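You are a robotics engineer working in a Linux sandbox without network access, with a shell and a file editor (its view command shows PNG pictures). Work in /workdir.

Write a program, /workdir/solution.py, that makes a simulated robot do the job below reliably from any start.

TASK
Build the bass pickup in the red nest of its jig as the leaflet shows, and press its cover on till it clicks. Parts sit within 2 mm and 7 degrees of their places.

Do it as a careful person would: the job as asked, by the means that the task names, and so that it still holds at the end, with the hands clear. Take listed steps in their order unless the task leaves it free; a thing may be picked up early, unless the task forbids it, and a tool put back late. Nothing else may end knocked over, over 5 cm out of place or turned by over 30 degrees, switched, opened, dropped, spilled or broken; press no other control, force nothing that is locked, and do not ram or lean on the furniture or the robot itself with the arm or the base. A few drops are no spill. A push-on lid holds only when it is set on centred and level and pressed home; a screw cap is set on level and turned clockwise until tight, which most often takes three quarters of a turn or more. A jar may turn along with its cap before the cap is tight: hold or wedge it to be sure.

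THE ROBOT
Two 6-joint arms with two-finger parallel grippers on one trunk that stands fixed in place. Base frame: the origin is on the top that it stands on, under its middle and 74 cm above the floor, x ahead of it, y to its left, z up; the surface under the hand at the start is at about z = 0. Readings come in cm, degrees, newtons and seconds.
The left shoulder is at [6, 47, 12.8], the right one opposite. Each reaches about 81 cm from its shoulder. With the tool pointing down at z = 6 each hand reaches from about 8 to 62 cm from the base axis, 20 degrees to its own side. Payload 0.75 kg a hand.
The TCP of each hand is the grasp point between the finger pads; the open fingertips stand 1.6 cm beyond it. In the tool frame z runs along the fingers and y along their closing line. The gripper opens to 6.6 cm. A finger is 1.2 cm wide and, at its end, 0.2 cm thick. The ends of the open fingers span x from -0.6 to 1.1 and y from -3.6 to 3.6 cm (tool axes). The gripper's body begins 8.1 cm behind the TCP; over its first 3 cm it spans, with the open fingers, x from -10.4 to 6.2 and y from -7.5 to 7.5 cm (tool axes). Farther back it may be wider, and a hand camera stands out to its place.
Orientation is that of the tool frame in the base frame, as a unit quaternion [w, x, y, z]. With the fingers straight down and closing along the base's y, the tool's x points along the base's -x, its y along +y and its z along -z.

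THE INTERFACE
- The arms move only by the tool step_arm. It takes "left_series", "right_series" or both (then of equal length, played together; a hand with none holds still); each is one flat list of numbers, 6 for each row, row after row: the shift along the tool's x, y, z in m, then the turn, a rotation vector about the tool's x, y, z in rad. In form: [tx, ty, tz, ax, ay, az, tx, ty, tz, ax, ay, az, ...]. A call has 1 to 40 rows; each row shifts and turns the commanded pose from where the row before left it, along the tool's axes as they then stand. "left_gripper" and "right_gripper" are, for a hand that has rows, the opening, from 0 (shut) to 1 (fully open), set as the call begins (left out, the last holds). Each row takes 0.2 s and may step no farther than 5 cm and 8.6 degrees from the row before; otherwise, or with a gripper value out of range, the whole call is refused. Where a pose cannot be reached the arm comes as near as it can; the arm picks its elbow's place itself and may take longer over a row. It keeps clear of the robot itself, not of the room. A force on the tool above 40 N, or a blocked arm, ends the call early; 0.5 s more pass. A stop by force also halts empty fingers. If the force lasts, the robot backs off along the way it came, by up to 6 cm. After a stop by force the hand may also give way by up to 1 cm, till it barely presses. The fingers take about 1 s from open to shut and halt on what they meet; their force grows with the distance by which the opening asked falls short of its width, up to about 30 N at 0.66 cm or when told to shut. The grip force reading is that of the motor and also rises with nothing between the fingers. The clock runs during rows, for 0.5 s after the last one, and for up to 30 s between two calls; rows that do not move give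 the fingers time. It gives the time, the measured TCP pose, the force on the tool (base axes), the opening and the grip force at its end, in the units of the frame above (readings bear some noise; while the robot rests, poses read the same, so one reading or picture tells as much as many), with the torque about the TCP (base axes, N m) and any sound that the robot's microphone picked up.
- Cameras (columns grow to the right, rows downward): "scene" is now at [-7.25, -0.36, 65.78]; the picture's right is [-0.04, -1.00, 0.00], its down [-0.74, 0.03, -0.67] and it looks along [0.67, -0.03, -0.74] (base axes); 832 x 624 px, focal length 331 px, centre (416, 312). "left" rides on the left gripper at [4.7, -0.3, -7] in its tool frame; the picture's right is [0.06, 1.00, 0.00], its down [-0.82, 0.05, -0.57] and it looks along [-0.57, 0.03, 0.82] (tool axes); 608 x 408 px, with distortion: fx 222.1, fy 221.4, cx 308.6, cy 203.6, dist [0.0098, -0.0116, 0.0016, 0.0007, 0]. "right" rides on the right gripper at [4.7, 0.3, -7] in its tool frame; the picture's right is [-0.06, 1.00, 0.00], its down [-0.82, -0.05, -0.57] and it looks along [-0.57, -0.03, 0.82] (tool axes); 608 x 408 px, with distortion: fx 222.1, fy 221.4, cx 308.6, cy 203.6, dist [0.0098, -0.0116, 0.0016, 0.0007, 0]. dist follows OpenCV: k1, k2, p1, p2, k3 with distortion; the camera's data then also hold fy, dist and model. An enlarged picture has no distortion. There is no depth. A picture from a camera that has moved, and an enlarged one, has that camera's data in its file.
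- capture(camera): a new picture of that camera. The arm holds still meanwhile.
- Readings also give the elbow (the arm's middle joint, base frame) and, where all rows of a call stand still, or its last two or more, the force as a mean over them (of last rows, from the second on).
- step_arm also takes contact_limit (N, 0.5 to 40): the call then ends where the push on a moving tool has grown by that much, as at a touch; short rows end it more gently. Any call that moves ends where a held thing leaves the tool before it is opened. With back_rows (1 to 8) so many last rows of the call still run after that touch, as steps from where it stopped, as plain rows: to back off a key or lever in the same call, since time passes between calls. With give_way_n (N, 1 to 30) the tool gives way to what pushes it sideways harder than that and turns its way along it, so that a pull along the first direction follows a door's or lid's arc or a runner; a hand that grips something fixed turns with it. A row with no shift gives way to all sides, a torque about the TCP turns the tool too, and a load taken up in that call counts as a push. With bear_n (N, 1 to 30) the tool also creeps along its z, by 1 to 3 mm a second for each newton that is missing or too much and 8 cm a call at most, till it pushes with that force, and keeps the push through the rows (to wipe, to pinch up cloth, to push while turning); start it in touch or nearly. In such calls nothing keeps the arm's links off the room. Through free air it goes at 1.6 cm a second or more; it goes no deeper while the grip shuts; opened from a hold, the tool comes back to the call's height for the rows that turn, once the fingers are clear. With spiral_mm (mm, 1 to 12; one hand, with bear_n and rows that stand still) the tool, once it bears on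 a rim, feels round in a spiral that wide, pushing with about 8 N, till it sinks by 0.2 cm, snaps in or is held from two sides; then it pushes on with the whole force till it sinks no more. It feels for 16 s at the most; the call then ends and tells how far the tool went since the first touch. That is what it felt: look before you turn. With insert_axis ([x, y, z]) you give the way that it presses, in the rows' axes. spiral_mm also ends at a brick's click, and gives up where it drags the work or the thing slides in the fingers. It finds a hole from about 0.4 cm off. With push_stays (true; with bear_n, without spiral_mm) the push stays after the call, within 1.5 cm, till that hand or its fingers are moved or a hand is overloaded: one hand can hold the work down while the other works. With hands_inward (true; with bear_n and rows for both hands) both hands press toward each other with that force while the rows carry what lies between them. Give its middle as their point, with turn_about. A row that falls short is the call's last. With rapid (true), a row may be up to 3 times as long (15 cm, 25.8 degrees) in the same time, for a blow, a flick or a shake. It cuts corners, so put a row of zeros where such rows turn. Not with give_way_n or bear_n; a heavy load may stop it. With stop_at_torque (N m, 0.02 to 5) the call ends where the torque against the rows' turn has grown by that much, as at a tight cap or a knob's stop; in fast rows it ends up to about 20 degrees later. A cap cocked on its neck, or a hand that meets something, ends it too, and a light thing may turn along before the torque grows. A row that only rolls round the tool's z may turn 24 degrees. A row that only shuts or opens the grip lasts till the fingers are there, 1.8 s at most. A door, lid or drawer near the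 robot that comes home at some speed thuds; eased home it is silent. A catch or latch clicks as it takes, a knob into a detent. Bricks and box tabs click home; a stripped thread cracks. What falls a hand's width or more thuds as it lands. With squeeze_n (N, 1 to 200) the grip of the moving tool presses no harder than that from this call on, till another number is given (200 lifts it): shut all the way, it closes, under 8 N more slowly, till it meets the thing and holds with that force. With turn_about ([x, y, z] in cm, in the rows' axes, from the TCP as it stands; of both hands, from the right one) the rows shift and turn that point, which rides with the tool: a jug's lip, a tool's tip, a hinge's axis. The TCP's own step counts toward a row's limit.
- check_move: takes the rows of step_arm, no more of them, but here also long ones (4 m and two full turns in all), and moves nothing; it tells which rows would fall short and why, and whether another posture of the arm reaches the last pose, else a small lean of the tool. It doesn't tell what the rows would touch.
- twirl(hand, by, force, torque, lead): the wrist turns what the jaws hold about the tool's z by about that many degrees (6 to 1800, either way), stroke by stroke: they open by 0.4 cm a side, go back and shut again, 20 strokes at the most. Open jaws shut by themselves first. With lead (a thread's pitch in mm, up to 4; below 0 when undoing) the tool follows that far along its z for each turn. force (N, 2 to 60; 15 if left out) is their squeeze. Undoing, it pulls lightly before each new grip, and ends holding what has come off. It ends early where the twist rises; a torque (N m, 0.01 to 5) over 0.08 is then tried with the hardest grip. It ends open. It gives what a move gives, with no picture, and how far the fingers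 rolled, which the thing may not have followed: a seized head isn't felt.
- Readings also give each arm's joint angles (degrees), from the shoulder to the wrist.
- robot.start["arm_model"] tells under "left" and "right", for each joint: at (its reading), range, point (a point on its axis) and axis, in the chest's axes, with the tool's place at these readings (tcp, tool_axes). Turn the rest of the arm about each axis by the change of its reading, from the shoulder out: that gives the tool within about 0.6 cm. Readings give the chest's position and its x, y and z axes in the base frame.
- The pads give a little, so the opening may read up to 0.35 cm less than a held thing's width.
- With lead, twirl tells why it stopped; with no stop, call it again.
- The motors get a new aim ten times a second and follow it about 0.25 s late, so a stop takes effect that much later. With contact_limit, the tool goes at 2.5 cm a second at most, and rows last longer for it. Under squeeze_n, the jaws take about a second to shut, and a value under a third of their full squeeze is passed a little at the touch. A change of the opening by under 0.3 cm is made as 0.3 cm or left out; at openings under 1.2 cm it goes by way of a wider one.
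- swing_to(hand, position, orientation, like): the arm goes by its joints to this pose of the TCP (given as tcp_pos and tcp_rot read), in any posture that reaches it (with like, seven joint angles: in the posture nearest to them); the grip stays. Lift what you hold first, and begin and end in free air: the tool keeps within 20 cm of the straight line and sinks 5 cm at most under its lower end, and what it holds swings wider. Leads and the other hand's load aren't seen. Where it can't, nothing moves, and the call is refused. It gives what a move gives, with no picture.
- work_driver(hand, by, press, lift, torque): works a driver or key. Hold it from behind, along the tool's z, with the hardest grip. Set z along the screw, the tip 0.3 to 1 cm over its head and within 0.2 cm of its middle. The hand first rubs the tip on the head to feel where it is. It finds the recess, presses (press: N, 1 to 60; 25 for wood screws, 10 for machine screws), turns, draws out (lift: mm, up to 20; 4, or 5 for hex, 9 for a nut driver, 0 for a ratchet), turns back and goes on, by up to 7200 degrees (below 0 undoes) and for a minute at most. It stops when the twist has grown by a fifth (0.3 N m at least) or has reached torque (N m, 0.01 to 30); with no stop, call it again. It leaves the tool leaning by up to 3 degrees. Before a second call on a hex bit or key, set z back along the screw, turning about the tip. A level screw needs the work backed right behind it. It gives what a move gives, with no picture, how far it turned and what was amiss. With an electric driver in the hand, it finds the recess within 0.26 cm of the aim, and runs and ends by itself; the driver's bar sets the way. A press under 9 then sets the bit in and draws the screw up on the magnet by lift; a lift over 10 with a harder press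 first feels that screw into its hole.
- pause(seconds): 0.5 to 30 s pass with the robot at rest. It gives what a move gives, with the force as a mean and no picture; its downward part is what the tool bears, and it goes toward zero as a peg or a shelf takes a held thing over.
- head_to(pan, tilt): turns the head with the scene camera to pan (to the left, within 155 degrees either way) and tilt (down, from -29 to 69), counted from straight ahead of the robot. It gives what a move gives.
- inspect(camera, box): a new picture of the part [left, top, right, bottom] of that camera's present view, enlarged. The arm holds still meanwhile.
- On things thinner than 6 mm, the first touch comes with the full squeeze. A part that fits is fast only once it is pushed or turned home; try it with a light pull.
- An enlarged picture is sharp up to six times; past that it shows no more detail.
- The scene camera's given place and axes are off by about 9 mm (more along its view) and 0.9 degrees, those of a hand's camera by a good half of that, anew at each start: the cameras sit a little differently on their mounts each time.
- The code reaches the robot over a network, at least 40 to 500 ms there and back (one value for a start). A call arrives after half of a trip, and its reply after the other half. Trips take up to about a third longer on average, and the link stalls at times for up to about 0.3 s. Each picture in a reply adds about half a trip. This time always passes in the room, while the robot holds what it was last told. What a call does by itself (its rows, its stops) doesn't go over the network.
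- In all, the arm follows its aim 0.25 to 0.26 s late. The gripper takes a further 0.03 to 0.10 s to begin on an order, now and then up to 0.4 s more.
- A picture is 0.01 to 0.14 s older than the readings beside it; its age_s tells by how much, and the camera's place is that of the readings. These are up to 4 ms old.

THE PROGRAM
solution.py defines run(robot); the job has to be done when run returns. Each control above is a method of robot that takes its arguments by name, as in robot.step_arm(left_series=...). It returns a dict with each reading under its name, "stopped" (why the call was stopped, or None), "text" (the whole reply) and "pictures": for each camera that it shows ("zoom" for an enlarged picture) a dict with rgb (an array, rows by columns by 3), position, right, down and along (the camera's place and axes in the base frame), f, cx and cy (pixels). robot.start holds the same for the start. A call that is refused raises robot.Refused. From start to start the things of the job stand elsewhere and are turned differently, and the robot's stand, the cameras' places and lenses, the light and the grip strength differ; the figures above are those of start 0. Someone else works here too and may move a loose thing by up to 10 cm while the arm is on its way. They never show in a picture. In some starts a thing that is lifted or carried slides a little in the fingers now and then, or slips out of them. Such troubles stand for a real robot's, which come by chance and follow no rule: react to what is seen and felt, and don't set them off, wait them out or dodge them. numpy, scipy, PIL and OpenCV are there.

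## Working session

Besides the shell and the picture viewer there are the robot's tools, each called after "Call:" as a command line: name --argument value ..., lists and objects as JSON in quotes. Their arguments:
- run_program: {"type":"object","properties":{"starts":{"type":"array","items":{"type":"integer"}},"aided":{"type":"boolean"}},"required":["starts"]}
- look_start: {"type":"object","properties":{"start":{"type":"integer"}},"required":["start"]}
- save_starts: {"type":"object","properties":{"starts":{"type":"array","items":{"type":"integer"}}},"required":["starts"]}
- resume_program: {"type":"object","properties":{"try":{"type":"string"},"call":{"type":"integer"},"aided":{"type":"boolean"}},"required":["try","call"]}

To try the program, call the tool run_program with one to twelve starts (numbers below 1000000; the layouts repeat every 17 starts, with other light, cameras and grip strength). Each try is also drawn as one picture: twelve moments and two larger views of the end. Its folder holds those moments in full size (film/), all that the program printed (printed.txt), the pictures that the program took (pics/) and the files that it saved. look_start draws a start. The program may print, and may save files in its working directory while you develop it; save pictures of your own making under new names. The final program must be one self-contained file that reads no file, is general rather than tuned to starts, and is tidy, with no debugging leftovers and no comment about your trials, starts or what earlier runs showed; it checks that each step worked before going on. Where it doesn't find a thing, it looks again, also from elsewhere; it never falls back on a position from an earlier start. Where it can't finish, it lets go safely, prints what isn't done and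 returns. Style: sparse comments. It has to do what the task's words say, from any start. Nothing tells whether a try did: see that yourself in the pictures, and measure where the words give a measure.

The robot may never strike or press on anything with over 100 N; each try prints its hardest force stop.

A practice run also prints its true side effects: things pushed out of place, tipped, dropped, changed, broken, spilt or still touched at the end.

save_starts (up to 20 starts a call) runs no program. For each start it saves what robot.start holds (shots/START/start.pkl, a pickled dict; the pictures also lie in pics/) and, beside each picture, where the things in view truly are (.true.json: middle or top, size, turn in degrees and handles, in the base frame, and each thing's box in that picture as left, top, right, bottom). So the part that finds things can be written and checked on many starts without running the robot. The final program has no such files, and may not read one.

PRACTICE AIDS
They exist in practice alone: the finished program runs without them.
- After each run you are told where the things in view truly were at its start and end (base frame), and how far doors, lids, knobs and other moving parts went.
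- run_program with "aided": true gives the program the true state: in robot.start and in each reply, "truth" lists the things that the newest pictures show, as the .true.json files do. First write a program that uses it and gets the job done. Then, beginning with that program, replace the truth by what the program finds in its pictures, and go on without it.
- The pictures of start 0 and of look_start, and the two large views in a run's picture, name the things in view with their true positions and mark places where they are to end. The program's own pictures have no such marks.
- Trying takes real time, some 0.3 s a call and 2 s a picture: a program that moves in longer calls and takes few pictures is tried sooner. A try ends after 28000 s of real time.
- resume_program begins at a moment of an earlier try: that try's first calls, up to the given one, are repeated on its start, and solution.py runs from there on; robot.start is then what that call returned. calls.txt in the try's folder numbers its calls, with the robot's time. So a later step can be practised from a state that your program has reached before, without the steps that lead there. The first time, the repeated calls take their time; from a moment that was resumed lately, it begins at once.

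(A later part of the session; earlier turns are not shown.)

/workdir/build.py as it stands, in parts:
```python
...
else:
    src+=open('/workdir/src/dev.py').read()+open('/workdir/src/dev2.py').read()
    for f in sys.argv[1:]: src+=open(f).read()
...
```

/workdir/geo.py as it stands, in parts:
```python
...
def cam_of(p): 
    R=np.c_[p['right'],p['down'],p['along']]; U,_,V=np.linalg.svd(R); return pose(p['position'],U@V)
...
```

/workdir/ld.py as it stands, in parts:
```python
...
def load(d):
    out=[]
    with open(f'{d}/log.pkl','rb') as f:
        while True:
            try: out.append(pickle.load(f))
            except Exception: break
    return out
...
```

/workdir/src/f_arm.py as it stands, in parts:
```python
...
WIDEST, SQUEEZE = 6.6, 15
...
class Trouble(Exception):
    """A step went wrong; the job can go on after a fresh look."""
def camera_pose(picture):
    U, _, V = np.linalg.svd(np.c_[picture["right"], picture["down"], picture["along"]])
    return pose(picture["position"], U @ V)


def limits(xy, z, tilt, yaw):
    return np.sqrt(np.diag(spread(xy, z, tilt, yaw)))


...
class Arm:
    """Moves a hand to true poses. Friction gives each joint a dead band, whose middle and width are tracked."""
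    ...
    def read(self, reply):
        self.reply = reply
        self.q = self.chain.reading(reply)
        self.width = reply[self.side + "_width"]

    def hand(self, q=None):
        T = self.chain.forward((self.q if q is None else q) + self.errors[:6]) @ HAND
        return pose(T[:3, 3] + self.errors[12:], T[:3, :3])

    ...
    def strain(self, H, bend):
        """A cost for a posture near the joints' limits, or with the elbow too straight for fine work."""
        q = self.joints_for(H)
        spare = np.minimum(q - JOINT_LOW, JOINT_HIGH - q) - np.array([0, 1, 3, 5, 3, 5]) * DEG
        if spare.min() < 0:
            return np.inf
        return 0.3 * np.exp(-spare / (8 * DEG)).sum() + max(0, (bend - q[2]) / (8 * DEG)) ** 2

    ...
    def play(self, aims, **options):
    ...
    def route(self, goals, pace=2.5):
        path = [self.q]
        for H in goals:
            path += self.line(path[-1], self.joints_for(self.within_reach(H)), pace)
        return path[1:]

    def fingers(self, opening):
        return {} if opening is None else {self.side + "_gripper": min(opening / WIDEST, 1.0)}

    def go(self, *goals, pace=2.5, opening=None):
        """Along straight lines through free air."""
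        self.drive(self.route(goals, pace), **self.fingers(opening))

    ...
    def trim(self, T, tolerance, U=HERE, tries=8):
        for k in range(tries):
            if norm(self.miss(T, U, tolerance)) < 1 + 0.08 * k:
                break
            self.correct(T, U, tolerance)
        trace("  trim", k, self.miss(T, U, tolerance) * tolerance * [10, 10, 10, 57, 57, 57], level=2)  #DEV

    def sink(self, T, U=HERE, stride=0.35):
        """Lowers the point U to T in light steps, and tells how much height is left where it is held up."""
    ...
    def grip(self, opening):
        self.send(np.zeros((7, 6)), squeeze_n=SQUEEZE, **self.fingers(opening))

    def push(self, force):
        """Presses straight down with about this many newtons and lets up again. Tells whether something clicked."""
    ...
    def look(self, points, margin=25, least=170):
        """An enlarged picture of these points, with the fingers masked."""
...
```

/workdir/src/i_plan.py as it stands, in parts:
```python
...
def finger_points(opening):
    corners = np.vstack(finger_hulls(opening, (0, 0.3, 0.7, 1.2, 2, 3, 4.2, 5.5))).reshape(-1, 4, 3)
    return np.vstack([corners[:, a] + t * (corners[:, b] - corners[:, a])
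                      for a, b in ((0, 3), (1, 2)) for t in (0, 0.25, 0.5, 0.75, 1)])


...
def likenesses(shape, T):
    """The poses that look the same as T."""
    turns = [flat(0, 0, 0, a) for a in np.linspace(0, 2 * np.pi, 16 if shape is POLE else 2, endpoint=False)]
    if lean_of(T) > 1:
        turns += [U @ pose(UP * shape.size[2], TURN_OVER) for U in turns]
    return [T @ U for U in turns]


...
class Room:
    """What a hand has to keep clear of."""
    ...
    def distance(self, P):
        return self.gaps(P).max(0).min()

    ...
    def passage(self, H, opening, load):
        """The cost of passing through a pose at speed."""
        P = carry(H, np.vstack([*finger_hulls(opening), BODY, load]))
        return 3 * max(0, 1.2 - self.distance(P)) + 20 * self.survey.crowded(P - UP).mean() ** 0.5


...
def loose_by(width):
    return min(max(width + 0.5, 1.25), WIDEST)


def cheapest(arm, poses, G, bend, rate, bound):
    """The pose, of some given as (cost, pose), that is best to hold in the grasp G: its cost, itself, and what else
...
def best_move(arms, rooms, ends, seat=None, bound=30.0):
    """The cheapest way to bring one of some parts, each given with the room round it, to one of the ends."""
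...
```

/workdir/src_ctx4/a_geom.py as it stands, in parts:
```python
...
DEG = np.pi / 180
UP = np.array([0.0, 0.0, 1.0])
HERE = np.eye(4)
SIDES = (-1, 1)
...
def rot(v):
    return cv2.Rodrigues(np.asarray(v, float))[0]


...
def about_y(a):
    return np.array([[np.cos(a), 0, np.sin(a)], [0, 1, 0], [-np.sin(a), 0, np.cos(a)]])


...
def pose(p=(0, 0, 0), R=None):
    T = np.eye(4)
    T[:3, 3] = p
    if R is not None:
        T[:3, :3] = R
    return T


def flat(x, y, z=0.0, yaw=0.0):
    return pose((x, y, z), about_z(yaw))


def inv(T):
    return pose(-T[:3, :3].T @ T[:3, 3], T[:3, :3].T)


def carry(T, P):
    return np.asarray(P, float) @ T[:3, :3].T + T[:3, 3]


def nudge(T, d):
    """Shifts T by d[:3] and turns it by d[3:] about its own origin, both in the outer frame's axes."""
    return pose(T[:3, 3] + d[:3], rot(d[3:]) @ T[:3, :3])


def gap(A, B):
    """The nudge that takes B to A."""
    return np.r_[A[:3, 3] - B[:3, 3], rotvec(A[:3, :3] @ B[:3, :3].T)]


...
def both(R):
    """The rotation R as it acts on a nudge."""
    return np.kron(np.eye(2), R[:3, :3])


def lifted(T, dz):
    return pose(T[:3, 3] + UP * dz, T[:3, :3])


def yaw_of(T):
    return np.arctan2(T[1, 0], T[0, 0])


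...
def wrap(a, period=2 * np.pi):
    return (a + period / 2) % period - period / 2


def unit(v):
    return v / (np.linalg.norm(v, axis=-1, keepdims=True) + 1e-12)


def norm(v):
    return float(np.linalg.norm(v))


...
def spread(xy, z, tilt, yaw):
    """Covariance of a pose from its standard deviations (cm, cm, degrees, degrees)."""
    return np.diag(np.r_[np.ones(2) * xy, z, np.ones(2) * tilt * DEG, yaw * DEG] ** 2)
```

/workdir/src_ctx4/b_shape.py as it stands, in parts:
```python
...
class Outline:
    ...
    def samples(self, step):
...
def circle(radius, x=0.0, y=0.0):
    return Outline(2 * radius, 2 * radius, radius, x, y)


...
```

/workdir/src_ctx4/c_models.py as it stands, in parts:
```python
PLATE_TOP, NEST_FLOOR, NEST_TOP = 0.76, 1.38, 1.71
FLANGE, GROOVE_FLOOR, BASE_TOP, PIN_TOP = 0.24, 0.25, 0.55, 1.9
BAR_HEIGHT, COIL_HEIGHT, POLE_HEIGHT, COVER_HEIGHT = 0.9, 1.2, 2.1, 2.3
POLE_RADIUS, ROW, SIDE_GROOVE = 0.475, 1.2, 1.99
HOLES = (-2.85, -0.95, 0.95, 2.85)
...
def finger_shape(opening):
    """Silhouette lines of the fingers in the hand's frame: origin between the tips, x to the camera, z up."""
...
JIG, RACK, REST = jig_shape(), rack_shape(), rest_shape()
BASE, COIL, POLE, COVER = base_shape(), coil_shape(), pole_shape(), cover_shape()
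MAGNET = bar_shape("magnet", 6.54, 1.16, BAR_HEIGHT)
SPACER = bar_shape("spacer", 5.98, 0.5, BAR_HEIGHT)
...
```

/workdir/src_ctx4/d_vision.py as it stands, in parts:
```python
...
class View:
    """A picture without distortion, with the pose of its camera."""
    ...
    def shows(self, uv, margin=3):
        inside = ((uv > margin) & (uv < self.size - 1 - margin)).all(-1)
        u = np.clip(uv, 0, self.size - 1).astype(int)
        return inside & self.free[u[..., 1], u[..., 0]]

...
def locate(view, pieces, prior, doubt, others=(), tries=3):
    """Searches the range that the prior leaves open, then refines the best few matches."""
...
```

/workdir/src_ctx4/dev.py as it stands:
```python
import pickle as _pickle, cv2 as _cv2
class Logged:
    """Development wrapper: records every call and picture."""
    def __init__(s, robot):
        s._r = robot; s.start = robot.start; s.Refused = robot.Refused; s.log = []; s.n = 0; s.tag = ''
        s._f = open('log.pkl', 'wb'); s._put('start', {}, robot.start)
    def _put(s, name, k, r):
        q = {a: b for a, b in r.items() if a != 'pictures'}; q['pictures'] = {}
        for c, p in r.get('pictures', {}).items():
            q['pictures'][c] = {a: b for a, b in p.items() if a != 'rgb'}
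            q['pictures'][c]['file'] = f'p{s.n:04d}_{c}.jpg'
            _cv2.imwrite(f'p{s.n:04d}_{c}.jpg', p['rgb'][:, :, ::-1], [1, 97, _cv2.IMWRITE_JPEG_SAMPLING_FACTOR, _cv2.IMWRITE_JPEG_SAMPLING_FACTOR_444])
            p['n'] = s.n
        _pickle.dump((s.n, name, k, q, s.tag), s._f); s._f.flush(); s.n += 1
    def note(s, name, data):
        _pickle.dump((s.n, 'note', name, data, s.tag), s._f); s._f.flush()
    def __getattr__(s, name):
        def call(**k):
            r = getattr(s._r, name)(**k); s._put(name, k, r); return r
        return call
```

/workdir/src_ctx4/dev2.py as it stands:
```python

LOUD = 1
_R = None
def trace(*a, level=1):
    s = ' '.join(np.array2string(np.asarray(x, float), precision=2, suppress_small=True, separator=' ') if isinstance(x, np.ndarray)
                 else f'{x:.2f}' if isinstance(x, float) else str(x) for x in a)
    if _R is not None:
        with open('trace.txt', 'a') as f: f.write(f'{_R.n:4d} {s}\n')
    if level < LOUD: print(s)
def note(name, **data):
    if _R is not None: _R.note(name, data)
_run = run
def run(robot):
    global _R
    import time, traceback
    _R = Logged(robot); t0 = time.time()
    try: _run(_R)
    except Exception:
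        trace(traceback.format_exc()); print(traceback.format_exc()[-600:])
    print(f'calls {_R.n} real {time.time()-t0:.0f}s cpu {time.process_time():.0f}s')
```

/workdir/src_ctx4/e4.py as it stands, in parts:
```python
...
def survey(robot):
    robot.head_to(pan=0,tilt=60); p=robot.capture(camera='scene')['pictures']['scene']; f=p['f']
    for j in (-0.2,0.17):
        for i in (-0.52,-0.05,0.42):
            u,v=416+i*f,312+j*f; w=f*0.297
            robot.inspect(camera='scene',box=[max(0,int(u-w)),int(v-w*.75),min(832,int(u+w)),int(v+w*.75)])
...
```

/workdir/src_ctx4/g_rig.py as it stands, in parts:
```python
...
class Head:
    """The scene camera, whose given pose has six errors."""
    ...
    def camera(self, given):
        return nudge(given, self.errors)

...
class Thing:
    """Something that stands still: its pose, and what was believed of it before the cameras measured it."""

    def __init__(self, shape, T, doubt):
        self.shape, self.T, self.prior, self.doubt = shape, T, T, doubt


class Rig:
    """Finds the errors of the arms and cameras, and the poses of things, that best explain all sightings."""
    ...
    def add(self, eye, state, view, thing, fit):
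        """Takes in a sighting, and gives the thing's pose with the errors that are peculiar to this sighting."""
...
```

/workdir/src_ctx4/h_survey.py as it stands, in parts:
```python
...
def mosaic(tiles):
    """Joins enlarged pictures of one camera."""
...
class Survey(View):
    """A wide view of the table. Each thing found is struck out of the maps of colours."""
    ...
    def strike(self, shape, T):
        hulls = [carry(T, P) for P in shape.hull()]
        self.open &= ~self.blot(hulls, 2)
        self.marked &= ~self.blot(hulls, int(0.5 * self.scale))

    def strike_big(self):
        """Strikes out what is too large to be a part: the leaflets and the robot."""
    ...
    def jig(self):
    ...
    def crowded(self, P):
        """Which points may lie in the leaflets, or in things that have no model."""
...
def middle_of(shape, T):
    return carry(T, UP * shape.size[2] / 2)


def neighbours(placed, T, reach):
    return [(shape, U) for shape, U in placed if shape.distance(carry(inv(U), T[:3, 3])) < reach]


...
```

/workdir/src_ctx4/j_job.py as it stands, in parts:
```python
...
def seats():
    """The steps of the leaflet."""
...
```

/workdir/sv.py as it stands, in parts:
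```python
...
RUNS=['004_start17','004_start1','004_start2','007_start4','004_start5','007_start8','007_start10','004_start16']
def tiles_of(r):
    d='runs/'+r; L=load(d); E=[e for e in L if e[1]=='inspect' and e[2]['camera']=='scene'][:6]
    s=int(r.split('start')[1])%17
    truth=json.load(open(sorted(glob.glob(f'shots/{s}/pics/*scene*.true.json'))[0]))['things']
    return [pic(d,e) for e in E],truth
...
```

```bash
cd /workdir && git init -q 2>/dev/null; rm src/j_job.py && cat > src/j_bench.py <<'EOF'

# ---------------------------------------------------------------- keeping track of the table

CARRY_HEIGHT = 6.3
COIL_FLOOR = GROOVE_FLOOR + BAR_HEIGHT


class Seat:
    """Where a part belongs on its carrier, from how high above that the way is tight, and how far it may slide in
    by itself. Once the part is there, found is its pose on the jig."""

    def __init__(self, shape, carrier, U, entry, slide=0.0):
        self.shape, self.carrier, self.ideal, self.entry = shape, carrier, U, entry
        self.drops = np.arange(0, slide + 0.01, 0.05)
        self.found = None

    def place(self):
        return self.ideal if self.carrier is None else self.carrier.found @ self.ideal

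    def rests_on(self, other):
        return self is other or self.carrier is not None and self.carrier.rests_on(other)


def leaflet():
    """The seats, step by step."""
    base = Seat(BASE, None, flat(0, 0, NEST_FLOOR), NEST_TOP - NEST_FLOOR)
    bars = [Seat(shape, base, flat(0, y, GROOVE_FLOOR), BASE_TOP - GROOVE_FLOOR)
            for shape, y in ((MAGNET, 0), (SPACER, SIDE_GROOVE), (SPACER, -SIDE_GROOVE))]
    coils = [Seat(COIL, base, flat(0, ROW * y, COIL_FLOOR), PIN_TOP - COIL_FLOOR, 0.5) for y in SIDES]
    depth = COIL_FLOOR + COIL_HEIGHT - BASE_TOP
    poles = [Seat(POLE, coil, flat(x, 0, BASE_TOP - COIL_FLOOR), depth, 1.2) for coil in coils for x in HOLES]
    return [[base], bars[:1], bars[1:], coils, poles, [Seat(COVER, base, flat(0, 0, FLANGE), 2.25)]]


def corners(shape, T):
    return carry(T, shape.size * np.array(list(itertools.product((-0.5, 0.5), (-0.5, 0.5), (0, 1)))))


def at_height(H, z):
    return lifted(H, max(0, z - H[2, 3]))


def facing(arm, T):
    """The turn of a hand over T that leaves its wrist untwisted."""
    x, y, _ = arm.chain.shoulder - T[:3, 3]
    return np.arctan2(y, x)


def square_to(arm, T, turn):
    """An upright hand at T, turned by this or the opposite angle against it."""
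    return flat(*T[:3, 3], facing(arm, T) + wrap(yaw_of(T) + turn - facing(arm, T), np.pi))


class Bench:
    """What the robot knows of the table, and its ways of looking at it."""

    def __init__(self, robot):
        self.robot, self.head = robot, Head()
        self.arms = [Arm(robot, side) for side in ("left", "right")]
        self.steps = leaflet()
        self.jig = self.rig = self.survey = self.given = None
        self.things, self.failures, self.calibrated = [], [], []

    def seated(self):
        return [seat for step in self.steps for seat in step if seat.found is not None]

    def vacant(self):
        return [seat for step in self.steps for seat in step if seat.found is None]

    def placed(self, but=None):
        built = [(seat.shape, self.jig.T @ seat.found) for seat in self.seated()]
        return [(JIG, self.jig.T)] + built + [(thing.shape, thing.T) for thing in self.things if thing is not but]

    def room(self, but=None):
        return Room(self.placed(but), self.survey, self.arms, self.failures)

    def nearest_arm(self, T):
        return min(self.arms, key=lambda arm: norm(arm.chain.shoulder - T[:3, 3]))

    def park(self, arm):
        side = np.sign(arm.chain.shoulder[1])
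        H = flat(28 if side > 0 else 22, 50 * side, 22, np.pi)
        if norm(arm.hand()[:3, 3] - H[:3, 3]) > 6:
            hub = flat(27, 30 * side, 20, np.pi)
            arm.go(at_height(arm.hand(), 12), *([hub] if side * arm.hand()[1, 3] < 25 else []), H, pace=4.5)

    def travel(self, arm, goal, load=np.zeros((0, 3)), opening=None):
        """Takes a hand over the things to a pose above them, as low as the way is clear."""
        for other in self.arms:
            if other is not arm:
                self.park(other)
        room, start, options = self.room(), arm.hand(), []
        for height, via_hub in itertools.product((CARRY_HEIGHT, 9.5, 13), (False, True)):
            goals = [at_height(start, height), at_height(goal, height), goal]
            if via_hub:
                goals[1:1] = [pose((27, 0.35 * arm.chain.shoulder[1], height), H[:3, :3]) for H in (start, goal)]
            cost = 0.1 * height + 0.5 * via_hub
            if cost < min([c for c, _ in options], default=np.inf):
                path = arm.route(goals[:-1])[len(arm.route(goals[:1])) - 1:]
                options.append((cost + max(room.passage(arm.hand(q), arm.width, load) for q in path), goals))
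        cost, goals = min(options, key=lambda option: option[0])
        trace(" travel", cost, len(goals), goals[0][2, 3], level=2)  #DEV
        arm.go(*goals, pace=2.5 if len(load) else 4.0, opening=opening)

    def measure_fingers(self, arm):
        """Finds where the camera sits on the hand, from the fingers at two openings."""
        T, doubt = HERE, arm.doubt[6:12, 6:12]
        for opening in (WIDEST / 2, WIDEST):
            arm.grip(opening)
            picture = self.robot.inspect(camera=arm.side, box=[194, 130, 424, 284])["pictures"]["zoom"]
            fit = locate(View(picture, arm.mount), [(finger_shape(arm.width), HERE)], T, doubt, tries=6)
            trace("fingers", arm.side, fit.score, gap(fit.T, HERE) * [1, 1, 1, 57, 57, 57])  #DEV
            T, doubt = fit.T, np.linalg.inv(np.linalg.inv(doubt) + fit.info)
        arm.mount, arm.doubt[6:12, 6:12] = inv(T) @ arm.mount, doubt + spread(0.02, 0.02, 0.1, 0.1)

    def calibrate(self, arm):
        """Looks at the jig from several postures, which tells the errors of the arm's readings."""
        out, seen = (self.jig.T[:3, 3] - arm.chain.shoulder)[:2], 0
        for turn, height, lean in ((0, 13, 0), (55, 10, 0), (0, 8, -20), (-55, 10, 0), (-20, 7, 12), (20, 7, 0)):
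            H = flat(*self.jig.T[:2, 3], height, facing(arm, self.jig.T) + turn * DEG) @ pose(R=about_y(-lean * DEG))
            H[:2, 3] += H[:2, 0] * height * np.tan((14 - lean) * DEG) - unit(out) * max(0, norm(out) - 58)
            arm.go(at_height(arm.hand(), height), H, pace=4.5)
            seen += self.sight(arm, self.jig) is not None
        trace("errors", arm.side, arm.errors[:6] * 57)  #DEV
        self.park(arm)
        if seen < 3:
            raise Trouble(f"the {arm.side} hand's camera does not show the jig")
        self.calibrated.append(arm)

    def overview(self):
        """A sharp picture of the whole table."""
        self.robot.head_to(pan=0, tilt=60)
        lens, tiles = self.robot.start["pictures"]["scene"], []
        size = np.array(lens["rgb"].shape[1::-1])
        for middle in itertools.product((-0.52, -0.05, 0.42), (-0.2, 0.17)):
            box = [np.clip(size / 2 + lens["f"] * (middle + side * np.array([0.297, 0.223])), 0, size) for side in SIDES]
            tiles.append(self.robot.inspect(camera="scene", box=np.ravel(box).astype(int).tolist())["pictures"]["zoom"])
        self.given = camera_pose(tiles[0])
        self.survey = Survey(mosaic(tiles), self.head.camera(self.given))

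    def find_jig(self):
        fit = self.survey.jig()
        if fit is None or fit.score < 0.4:
            raise Trouble("the jig is not to be seen")
        self.jig = Thing(JIG, flat(*fit.T[:2, 3], 0, yaw_of(fit.T)), spread(5, 0.02, 0.05, 30))
        self.rig.add(self.head, self.given, self.survey, self.jig, fit)

    def find_parts(self, eye, state, survey):
        """Adds to the things those that are missing and that a wide view shows."""
        survey.camera = eye.camera(state)
        for shape, T in self.placed():
            survey.strike(shape, T)
        survey.strike_big()
        wanted = [RACK, REST] + [seat.shape for seat in self.vacant()]
        sightings = []
        for shape in (RACK, BASE, COVER, COIL, REST, MAGNET, SPACER, POLE):
            if (count := wanted.count(shape) - sum(thing.shape is shape for thing in self.things)) > 0:
                others = self.placed()
                fits = survey.poles(count, others, 0.5) if shape is POLE else survey.parts(shape, count, others, 0.5)
                for fit in fits:
                    self.things.append(resting(shape, fit.T, others))
                    sightings.append((self.things[-1], fit))
                trace("found", shape.name, len(fits), "of", count, *[np.r_[fit.T[:3, 3], fit.score].round(1) for fit in fits])  #DEV
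        for thing, fit in sightings:
            self.rig.add(eye, state, survey, thing, fit)
        survey.camera = eye.camera(state)

    def take_stock(self):
        """Takes the hands out of the way and looks afresh at the table."""
        for arm in self.arms:
            self.park(arm)
        if self.rig is None:
            for arm in self.arms:
                self.measure_fingers(arm)
            self.rig = Rig([self.head, *self.arms])
        self.overview()
        if self.jig is None:
            self.find_jig()
        for arm in self.arms:
            if arm not in self.calibrated:
                self.calibrate(arm)
        self.things = []
        self.find_parts(self.head, self.given, self.survey)

    def sight(self, arm, thing, view=None, others=(), least=0.5):
        """Measures a thing with a hand's camera, and gives its pose as it is from the arm's present posture."""
        doubt = self.rig.doubt(arm, arm.q, thing)
        if view is None:
            off = np.sqrt(np.linalg.eigvalsh(doubt[:3, :3])[-1]) / norm(thing.T[:3, 3] - arm.camera(arm.q)[:3, 3])
            view = arm.look(corners(thing.shape, thing.T), 15 + 2.5 * off * arm.lens["f"])
        near = [(shape, U) for shape, U in neighbours(self.placed(thing), thing.T, thing.shape.size[0] / 2 + 2)
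                if U is not thing.T]
        fit = locate(view, [(thing.shape, HERE)], thing.T, doubt, near + list(others))
        trace(" sight", thing.shape.name, fit.score, fit.count, fit.surprise, gap(fit.T, thing.T) * [10, 10, 10, 57, 57, 57])  #DEV
        note("fit", shape=thing.shape.name, T=fit.T, prior=thing.T, doubt=doubt, camera=view.camera, others=[(s.name, U) for s, U in near + list(others)], score=fit.score)  #DEV
        if fit.score < least:
            return None
        T = self.rig.add(arm, arm.q, view, thing, fit)
        view.camera = arm.camera(arm.q)
        return T

    def measure(self, view, J, seat, doubt, others=()):
        """Fits a part that is in or near its seat, given the jig's pose."""
        rest = [(other.shape, J @ other.found) for other in self.seated() if other is not seat]
        prior = J @ (seat.place() if seat.found is None else seat.found)
        fit = locate(view, [(seat.shape, HERE)], prior, doubt, [(JIG, J), *rest, *others])
        trace("  measure", seat.shape.name, fit.score, fit.count, fit.surprise, gap(inv(J) @ fit.T, seat.place()) * [10, 10, 10, 57, 57, 57])  #DEV
        note("fit", shape=seat.shape.name, T=fit.T, prior=prior, doubt=doubt, camera=view.camera, others=[(s.name, U) for s, U in [(JIG, J), *rest, *others]], score=fit.score)  #DEV
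        return fit

    def record(self, seat, U):
        """Notes a seated part's pose on the jig; what it carries shifts along with it."""
        U = flat(*U[:2, 3], seat.place()[2, 3], yaw_of(U))
        if seat.found is not None:
            change = U @ inv(seat.found)
            for other in self.seated():
                if other.rests_on(seat):
                    other.found = change @ other.found
        seat.found = U

    def follow(self, arm, view, seat, extra):
        """Measures the jig, and the parts that carry a seat, which have some play. Gives the jig's pose."""
        J = self.sight(arm, self.jig, view, [extra], 0.4)
        if J is None:
            raise Trouble("the jig is hidden")
        for other in self.seated():
            if seat.carrier is not None and seat.carrier.rests_on(other):
                fit = self.measure(view, J, other, spread(0.05, 0.01, 0.1, 0.5), [extra])
                if fit.score > 0.45 and fit.count > 40:
                    self.record(other, inv(J) @ fit.T)
        return J


def resting(shape, T, others):
    """A thing seen at T, which most likely lies flat on the table or on a fixture."""
    k = np.abs(T[2, :3]).argmax()
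    middle = middle_of(shape, T)
    foot = middle[2] - shape.size[k] / 2
    floors = [0] + [other.solids[0][1] for other, U in neighbours(others, T, 0.3) if other in (JIG, RACK)]
    floor = min(floors, key=lambda z: abs(z - foot))
    if abs(T[2, k]) < np.cos(2.5 * DEG) or abs(floor - foot) > 0.4:
        return Thing(shape, T, spread(5, 0.3, 4, 30))
    R = rot(np.cross(T[:3, k] * np.sign(T[2, k]), UP)) @ T[:3, :3]
    T = pose(np.r_[middle[:2], floor + shape.size[k] / 2] - R[:, 2] * shape.size[2] / 2, R)
    return Thing(shape, T, spread(5, 0.04, 0.7, 1 if shape is POLE and k == 2 else 30))

EOF
cat > src/k_job.py <<'EOF'

# ---------------------------------------------------------------- the job

EASY, DETOUR = 4.0, 2.5
MOST_ROUNDS, MOST_SETBACKS = 70, 8
FIRM, SLID = np.array([[0.06, 0.02, 0.04, 0.3, 1.0, 0.3], [0.4, 0.03, 0.3, 0.6, 6.0, 0.6]]) * [1, 1, 1, DEG, DEG, DEG]


class Job(Bench):
    """Picks the parts up and puts them in their seats."""

    def __init__(self, robot):
        super().__init__(robot)
        self.carried = None

    def loose(self):
        return [thing for thing in self.things if thing.shape not in (RACK, REST)]

    def free_ends(self, shape, room):
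        """Poses on free spots of the table from which the jig is easy to reach, with their costs."""
        rim = np.vstack([circle(r).samples(0.8)[0] for r in (0.3, shape.size[0] / 4, shape.size[0] / 2 + 0.5)])
        shoulder, spots = self.nearest_arm(self.jig.T).chain.shoulder, []
        for x, y in itertools.product(np.arange(15, 44, 1.5), np.arange(-27, 31, 1.5)):
            P = np.c_[rim + [x, y], np.full(len(rim), 0.1)]
            if (free := room.distance(P)) > 0.4 and not self.survey.crowded(P).any():
                spots.append((3 * np.exp(-free / 1.2) + max(0, norm(shoulder[:2] - [x, y]) - 51) / 2, x, y))
        chosen = []
        for cost, x, y in sorted(spots):
            if all(np.hypot(x - a, y - b) > 5 for _, a, b in chosen):
                chosen.append((cost, x, y))
        return [(cost, flat(x, y, 0, yaw)) for cost, x, y in chosen[:12] for yaw in np.arange(12) * np.pi / 6]

    def seat_move(self, parts, seat):
        ends = [(0, T) for T in likenesses(seat.shape, self.jig.T @ seat.place())]
        return best_move(self.arms, {part: self.room(part) for part in parts}, ends, seat)

    def relay(self, parts, bound=30.0):
        """The cheapest move of one of some parts to a free spot."""
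        best = None
        for part in parts:
            room = self.room(part)
            move = best_move(self.arms, {part: room}, self.free_ends(part.shape, room), None, best.cost if best else bound)
            best = move or best
        return best

    def next_move(self):
        """The move that fills the next seat, or one that clears the way for it."""
        seat = self.vacant()[0]
        parts = [part for part in self.loose() if part.shape is seat.shape]
        if not parts:
            raise Trouble(f"no {seat.shape.name} is to be seen")
        on_jig = [part for part in self.loose() if JIG.solids[0][0].distance(carry(inv(self.jig.T), part.T[:3, 3])[:2]) < 0]
        in_way = [part for part in on_jig if part not in parts]
        if in_way:
            move = self.relay(in_way) or self.relay([part for part in self.loose() if touching(part, in_way)])
        else:
            parts = on_jig or parts
            move = self.seat_move(parts, seat)
            if move is None or move.cost > EASY:
                near = [part for part in self.loose() if touching(part, parts) and not part.relayed]
                move = self.relay(near, move.cost - DETOUR if move else 30) or move
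        if move is None:
            raise Trouble(f"there is no way to get the {seat.shape.name} to its place")
        return move

    def take(self, move):
        """Picks a part up."""
        arm, part, G = move.arm, move.part, move.turn @ move.G
        self.travel(arm, at_height(part.T @ G, part.T[2, 3] + 5.5), opening=move.opening)
        if (T := self.sight(arm, part)) is not None:
            near = [(part.shape, T)] + neighbours(self.placed(part), T @ G, 1.5)
            top = max(corners(shape, U)[:, 2].max() for shape, U in near)
            rise = top + 0.5 - carry(T @ G, finger_points(move.opening))[:, 2].min()
            arm.go(lifted(T @ G, rise))
            T = self.sight(arm, part)
        if T is None:
            raise Trouble(f"the {part.shape.name} is not where it was")
        self.failures.append(T @ G)
        arm.trim(lifted(T @ G, rise), limits(0.08, 0.3, 0.8, 0.8))
        arm.sink(T @ G, stride=0.7)
        arm.trim(T @ G, limits(0.09, 0.06, 1.2, 1.0), tries=5)
        trace(" at grasp", gap(arm.hand(), T @ G) * [10, 10, 10, 57, 57, 57])  #DEV
        if abs(gap(arm.hand(), T @ G)[2]) > 0.17:
            raise Trouble(f"the fingers do not get down beside the {part.shape.name}")
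        self.carried, move.held = move, inv(move.G)
        self.things.remove(part)
        arm.grip(0)
        trace(" gripped", arm.width, arm.reply[arm.side + "_grasp_force"], gap(arm.hand(), T @ G) * [10, 10, 10, 57, 57, 57])  #DEV
        if not move.width - 0.35 < arm.width < move.width + (0.6 if part.shape is BASE else 0.25):
            self.let_go(move)
            raise Trouble(f"the {part.shape.name} is not in the fingers")
        move.held = nudge(move.held, gap(inv(arm.hand()) @ T @ move.turn, move.held) * [1, 0, 1, 0, 1, 0])
        arm.go(lifted(arm.hand(), 1.0))
        self.failures.pop()

    def in_hand(self, move, view):
        """Measures how the part sits in the fingers, where it may have slid. Tells whether it shows."""
        H, R = move.arm.hand(), both(move.arm.hand())
        firm, slid = (locate(view, [(move.shape, HERE)], H @ move.held, R @ np.diag(doubt ** 2) @ R.T) for doubt in (FIRM, SLID))
        fit = slid if slid.merit > firm.merit + 0.06 else firm
        trace("  in hand", firm.score, firm.count, firm.surprise, gap(inv(H) @ firm.T, move.held) * [10, 10, 10, 57, 57, 57], "|", slid.score, slid.count, (gap(inv(H) @ slid.T, move.held) * [10, 10, 10, 57, 57, 57])[[0, 2, 4]], "SLID" * (fit is slid))  #DEV
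        note("fit", shape=move.shape.name, T=fit.T, prior=H @ move.held, doubt=None, camera=view.camera, others=[], score=fit.score)  #DEV
        if fit.score > 0.4:
            move.held = inv(H) @ fit.T
        return fit.score > 0.4 and move.arm.width > move.width - 0.35

    def let_go(self, move):
        move.arm.grip(loose_by(max(move.width, move.arm.width)))
        self.carried = None
        move.arm.go(lifted(move.arm.hand(), 0.6), lifted(move.arm.hand(), 3.5), pace=1.0)

    def set_down(self, move):
        arm, shape = move.arm, move.shape
        self.travel(arm, lifted(move.end, 2.5) @ inv(move.held), corners(shape, move.held))
        self.in_hand(move, arm.look(corners(shape, arm.hand() @ move.held)))
        arm.go(lifted(move.end, 0.7) @ inv(move.held))
        left = arm.sink(lifted(move.end, -0.4), move.held)
        trace(" set down", left - 0.4)  #DEV
        T = arm.hand() @ move.held
        self.let_go(move)
        self.things.append(Thing(shape, flat(*T[:2, 3], 0, yaw_of(T)), spread(0.2, 0.04, 0.7, 2), relayed=True))

    def unload(self):
        """Sets down on the table what a hand still holds."""
        move, self.carried = self.carried, None
        if move is not None and move.arm.width > 0.2:
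            self.carried, room = move, self.room()
            _, end, _ = cheapest(move.arm, self.free_ends(move.shape, room), move.G, 40,
                                 lambda H: room.cost(H, loose_by(move.width)), np.inf)
            move.end = move.part.T @ move.turn if end is None else end
            self.set_down(move)

    def line_up(self, move):
        """Looks at a held part over its seat, and gives the pose to which it has to go."""
        arm, seat = move.arm, move.seat
        view = arm.look(np.vstack([corners(BASE, self.jig.T @ flat(0, 0, NEST_FLOOR)), corners(seat.shape, arm.hand() @ move.held)]))
        if not self.in_hand(move, view):
            raise Trouble(f"the {seat.shape.name} does not sit in the fingers")
        return self.follow(arm, view, seat, (seat.shape, arm.hand() @ move.held)) @ seat.place()

    def insert(self, move):
        """Lowers a part lightly into its seat, and tries again where it meets the rim."""
        arm, seat, shape = move.arm, move.seat, move.shape
        turn = yaw_of(inv(self.jig.T @ seat.place()) @ move.end)
        turn = flat(0, 0, 0, turn if shape is POLE else np.pi * round(turn / np.pi))
        tolerance = limits(0.06, 0.15, 1.2, 10) if shape is POLE else limits(0.045, 0.15, 0.6, 0.3)
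        self.travel(arm, lifted(self.jig.T @ seat.place() @ turn, seat.entry + 1.2) @ inv(move.held), corners(shape, move.held))
        T = self.line_up(move) @ turn
        self.failures.append(move.end @ move.G)
        for _ in range(9):
            arm.go(lifted(T, seat.entry + 0.28) @ inv(move.held))
            T = self.line_up(move) @ turn
            cost, drop = self.room().cost(lifted(T, 0.08) @ inv(move.held), loose_by(move.width), seat.drops)
            if cost + arm.strain(T @ inv(move.held), 0) == np.inf:
                raise Trouble(f"the {shape.name} has slid too far in the fingers")
            drop = drop and min(drop + 0.08, seat.drops[-1])
            arm.trim(lifted(T, seat.entry + 0.2), tolerance, move.held, 5)
            left = arm.sink(lifted(T, drop), move.held)
            trace(" sunk", shape.name, left, drop, gap(arm.hand() @ move.held, T) * [10, 10, 10, 57, 57, 57])  #DEV
            if left + drop < seat.entry - 0.14 and left < (0.65 if shape is COVER else 0.2):
                self.failures.pop()
                return self.let_go(move)
        raise Trouble(f"the {shape.name} does not go in")

    def press(self, seat, force, along=0.0):
        """Presses on a part with the shut fingers. Tells whether it clicked."""
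        top = self.jig.T @ seat.place() @ pose((along, 0, seat.shape.size[2]))
        arm = self.nearest_arm(top)
        H = square_to(arm, top, 0)
        self.travel(arm, lifted(H, 3), opening=0)
        arm.go(lifted(H, 1.2))
        arm.trim(lifted(H, 1.2), limits(0.1, 0.3, 2, 3))
        left = arm.sink(lifted(H, -0.2))
        trace(" touch at", left - 0.2)  #DEV
        clicked = arm.push(force)
        trace(" after push", gap(arm.hand(), H) * [10, 10, 10, 57, 57, 57])  #DEV
        arm.go(lifted(arm.hand(), 0.8), lifted(H, 3))
        return clicked

    def check(self, arm, seat):
        """Looks from the side at a part that was let go of, and notes it as seated if it is. Gives its pose."""
        self.travel(arm, at_height(square_to(arm, self.jig.T, np.pi / 2) @ pose((7.5, 0, 0)), CARRY_HEIGHT))
        view = arm.look(corners(JIG, self.jig.T), 0)
        J = self.follow(arm, view, seat, (seat.shape, self.jig.T @ seat.place()))
        snug, free = (self.measure(view, J, seat, doubt) for doubt in (spread(0.04, 0.01, 0.1, 0.5), spread(0.15, 0.25, 3, 2)))
        rise = (corners(seat.shape, inv(J) @ free.T) - corners(seat.shape, seat.place()))[:, 2].max()
        seated = snug.score > 0.45 and (rise < 0.15 or snug.score > free.score - 0.03)
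        trace("CHECK", seat.shape.name, seated, snug.score, free.score, rise, true_near(middle_of(seat.shape, J @ seat.place())))  #DEV
        if seated:
            self.record(seat, inv(J) @ snug.T)
        elif free.score < 0.5:
            raise Trouble(f"the {seat.shape.name} is not in its place")
        return free.T

    def finish(self, arm, seat):
        """Sees to it that a part is home; one that is not counts as loose again."""
        if seat.shape is COVER:
            if not any(self.press(seat, force, along) for force, along in ((18, 0), (30, 0), (30, 3), (30, -3), (36, 0))):
                raise Trouble("the cover does not click")
            arm = self.nearest_arm(self.jig.T)
        T = self.check(arm, seat)
        if seat.found is None and seat.shape in (COIL, POLE, COVER):
            self.press(seat, 8)
            T = self.check(self.nearest_arm(self.jig.T), seat)
        if seat.found is None:
            self.things.append(Thing(seat.shape, T, spread(0.1, 0.1, 2, 1)))

    def build(self):
        """Works move by move; after a setback it sets down what it holds and looks at the table afresh."""
        setbacks, stale = 0, True
        for _ in range(MOST_ROUNDS):
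            if not self.vacant() or setbacks == MOST_SETBACKS:
                break
            try:
                if stale:
                    self.unload()
                    self.take_stock()
                move = self.next_move()
                trace("MOVE" if move.seat else "RELAY", move.shape.name, move.arm.side, move.cost, move.part.T[:3, 3].round(1), move.end[:2, 3].round(1), "G", (gap(move.G, HERE) * [1, 1, 1, 57, 57, 57])[[0, 2, 4, 5]].round(1), move.opening)  #DEV
                self.take(move)
                if move.seat is None:
                    self.set_down(move)
                else:
                    self.insert(move)
                    self.finish(move.arm, move.seat)
                    setbacks = 0
                stale = False
            except (Trouble, self.robot.Refused) as trouble:
                trace("TROUBLE", trouble, level=0)  #DEV
                setbacks, stale, self.last_trouble = setbacks + 1, True, trouble

    def withdraw(self):
        for action in (self.unload, *(functools.partial(self.park, arm) for arm in self.arms)):
            try:
                action()
            except (Trouble, self.robot.Refused) as trouble:
                print("While withdrawing:", trouble)


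def touching(part, others):
    """Whether a part is one of some others, or within a finger's room of one."""
    P = carry(part.T, part.shape.P[::4])
    return any(other.shape.distance(carry(inv(other.T), P)).min() < 1.5 for other in others)


def run(robot):
    job = Job(robot)
    job.build()
    job.withdraw()
    if job.vacant():
        print("Not done:", ", ".join(seat.shape.name for seat in job.vacant()))
    else:
        print("The pickup is built, and its cover has clicked home.")
EOF
python3 - <<'EOF'
p='/workdir/src/g_rig.py'; s=open(p).read()
s=s.replace('''    def __init__(self, shape, T, doubt):
        self.shape, self.T, self.prior, self.doubt = shape, T, T, doubt
''','''    def __init__(self, shape, T, doubt, relayed=False):
        self.shape, self.T, self.prior, self.doubt, self.relayed = shape, T, T, doubt, relayed
''')
open(p,'w').write(s)
p='/workdir/src/dev.py'; s=open(p).read()
s=s.replace("        _pickle.dump((s.n, name, k, q, s.tag), s._f); s._f.flush(); s.n += 1","        if r.get('truth'): s.truth = r['truth']\n        _pickle.dump((s.n, name, k, q, s.tag), s._f); s._f.flush(); s.n += 1")
s=s.replace("s.tag = ''","s.tag = ''; s.truth = []")
open(p,'w').write(s)
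p='/workdir/src/dev2.py'; s=open(p).read()
s=s.replace("_run = run\n",'''def true_near(p):
    if _R is None or not _R.truth: return ''
    t = min([t for t in _R.truth if 'centre' in t], key=lambda t: norm(np.array(t['centre']) - p))
    return f"TRUE {t['name']} {(np.array(t['centre']) - p).round(2).tolist()} tilt {t.get('tilt')}"
_run = run
''')
open(p,'w').write(s)
EOF
cat > pl.py <<'EOF'
# offline planner test on surveyed layouts
import sys,time,pickle
from sv import *
import geo
geo.trace=lambda *a,level=1: print('   ',*[np.round(x,2) if isinstance(x,(float,np.ndarray)) else x for x in a]) if level<1 else None
geo.note=lambda *a,**k:None
class R: pass
def job_of(r):
    s=int(r.split('start')[1])%17
    rb=R(); rb.start=pickle.load(open(f'shots/{s}/start.pkl','rb')); job=Job(rb); job.rig=Rig([job.head,*job.arms])
    T,truth=tiles_of(r); job.given=cam_of(T[0]); job.survey=Survey(mosaic(T),job.given); job.find_jig(); job.find_parts(job.head,job.given,job.survey); return job
if __name__=='__main__':
  for r in [RUNS[int(k)] if k.isdigit() else k for k in sys.argv[1:]] or RUNS:
    job=job_of(r); print(r,job.jig.T[:3,3],len(job.things)); out=[]
    for k in range(30):
        if not job.vacant(): break
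        t0=time.time(); seat=job.vacant()[0]
        try: mv=job.next_move()
        except Trouble as e: out.append(f'!!{e}'); seat.found=seat.place(); continue
        g=(gap(mv.G,HERE)*[1,1,1,57,57,57])
        out.append(f"{'' if mv.seat else 'RELAY '}{mv.shape.name[:3]} {mv.arm.side[0]} {mv.cost:.1f}"+(f" L{g[4]:.0f}" if abs(g[4])>1 else '')+(f" {mv.part.T[:2,3].round(0)}>{mv.end[:2,3].round(0)}" if not mv.seat else '')+(f' ({time.time()-t0:.0f}s)' if time.time()-t0>5 else ''))
        job.things.remove(mv.part)
        if mv.seat: seat.found=seat.place()
        else: job.things.append(Thing(mv.shape,mv.end,None,True))
    print(' | '.join(out))
EOF
python3 build.py && (python3 pl.py 0 1 2 3 > v/pl1.txt 2>&1 & python3 pl.py 4 5 6 7 > v/pl2.txt 2>&1; wait; cat v/pl1.txt v/pl2.txt)
```

```text
1865 lines
004_start17 [32.91 12.79 -0.  ] 17
bas l 0.0 | mag l 0.8 | spa l 0.7 | spa l 3.4 L-35 | coi l 0.0 | coi l 1.4 | pol l 1.2 | pol l 1.3 | pol l 1.2 | pol l 1.7 L-8 | pol r 2.3 L-25 | pol l 2.6 L-25 | pol l 2.8 L-35 | pol r 4.7 L35 | cov r 3.2 L-35
004_start1 [33.4  -2.48 -0.  ] 16
bas l 1.1 L8 | mag l 0.8 L-8 | spa r 0.1 | spa r 0.1 | coi l 1.1 L-8 | coi r 5.9 L-25 | pol r 1.3 | pol r 1.3 | pol r 1.4 | pol l 1.7 L-8 | pol r 1.3 | pol r 1.7 L-8 | pol r 1.7 L-8 | !!no pole piece is to be seen | cov r 0.1
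004_start2 [33.72  1.89 -0.  ] 17
RELAY pol l 0.1 [37.  3.]>[44. 26.] | bas l 0.1 | mag l 0.0 | spa l 0.1 | RELAY spa r 2.1 [ 22. -15.]>[18.  3.] | spa l 0.2 | coi l 0.1 | coi l 2.4 L8 | pol r 1.5 | pol l 1.7 | pol l 1.2 | pol l 1.3 | pol r 1.3 | pol r 1.7 L-8 | pol r 1.8 L-8 | pol r 2.1 L-16 | cov r 0.8 L-8
007_start4 [34.92 13.93 -0.  ] 17
RELAY pol l 0.0 [33.  8.]>[44. 30.] | bas l 0.0 | mag l 0.0 | spa l 0.1 | RELAY spa r 0.2 [ 37. -16.]>[15. -3.] | spa l 0.1 | coi l 0.0 | coi l 1.4 | pol l 1.3 | pol l 1.2 | pol l 1.2 | pol l 1.8 L-8 | pol l 2.0 L-16 | pol r 3.0 L-35 | pol l 3.1 L-35 | RELAY pol r 0.4 L-8 [49. -9.]>[15. -3.] | pol l 1.2 | cov l 0.1
004_start5 [33.12  2.29 -0.  ] 17
bas l 0.1 | mag l 0.0 | spa r 0.6 | spa r 1.0 L-8 | coi l 0.0 | coi l 1.4 | pol r 1.7 | pol l 1.4 | pol l 1.3 | pol l 1.2 | pol r 1.3 | pol l 1.4 | pol r 1.8 L-8 | pol l 4.2 L-55 | cov r 0.8 L-8
007_start8 [35.45 13.97 -0.  ] 17
bas l 0.0 | mag l 1.2 | spa l 0.1 | spa l 0.3 | coi l 0.0 | coi l 1.4 | pol l 1.3 | pol l 1.3 | pol l 1.3 | pol l 1.4 | pol l 1.7 | pol l 2.4 L-25 | pol l 3.6 L-35 | RELAY pol r 1.0 L-16 [ 58. -13.]>[18.  3.] | pol l 1.3 | cov l 0.2
007_start10 [33.95 -2.15 -0.  ] 17
bas l 0.8 L-8 | mag r 0.0 | spa r 0.1 | spa r 0.3 | coi r 0.1 | coi l 2.2 L-8 | pol r 1.4 | pol r 1.3 | pol r 1.6 | pol l 1.7 L-8 | pol r 1.3 | pol r 1.7 L-8 | pol l 1.7 L-8 | pol r 1.8 L-8 | cov r 0.1
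004_start16 [32.79 12.67 -0.  ] 17
RELAY pol l 0.0 [34.  5.]>[44. 27.] | bas l 0.0 | mag l 0.0 | spa l 0.1 | spa r 3.5 L-35 | coi l 0.1 | coi l 1.4 | pol l 1.3 | pol l 1.3 | pol l 1.3 | pol l 1.3 | pol l 1.3 | pol l 1.6 L-8 | pol l 2.0 L-16 | RELAY pol r 0.1 [ 41. -16.]>[21.  6.] | pol l 1.3 | cov l 1.5 L-16
```

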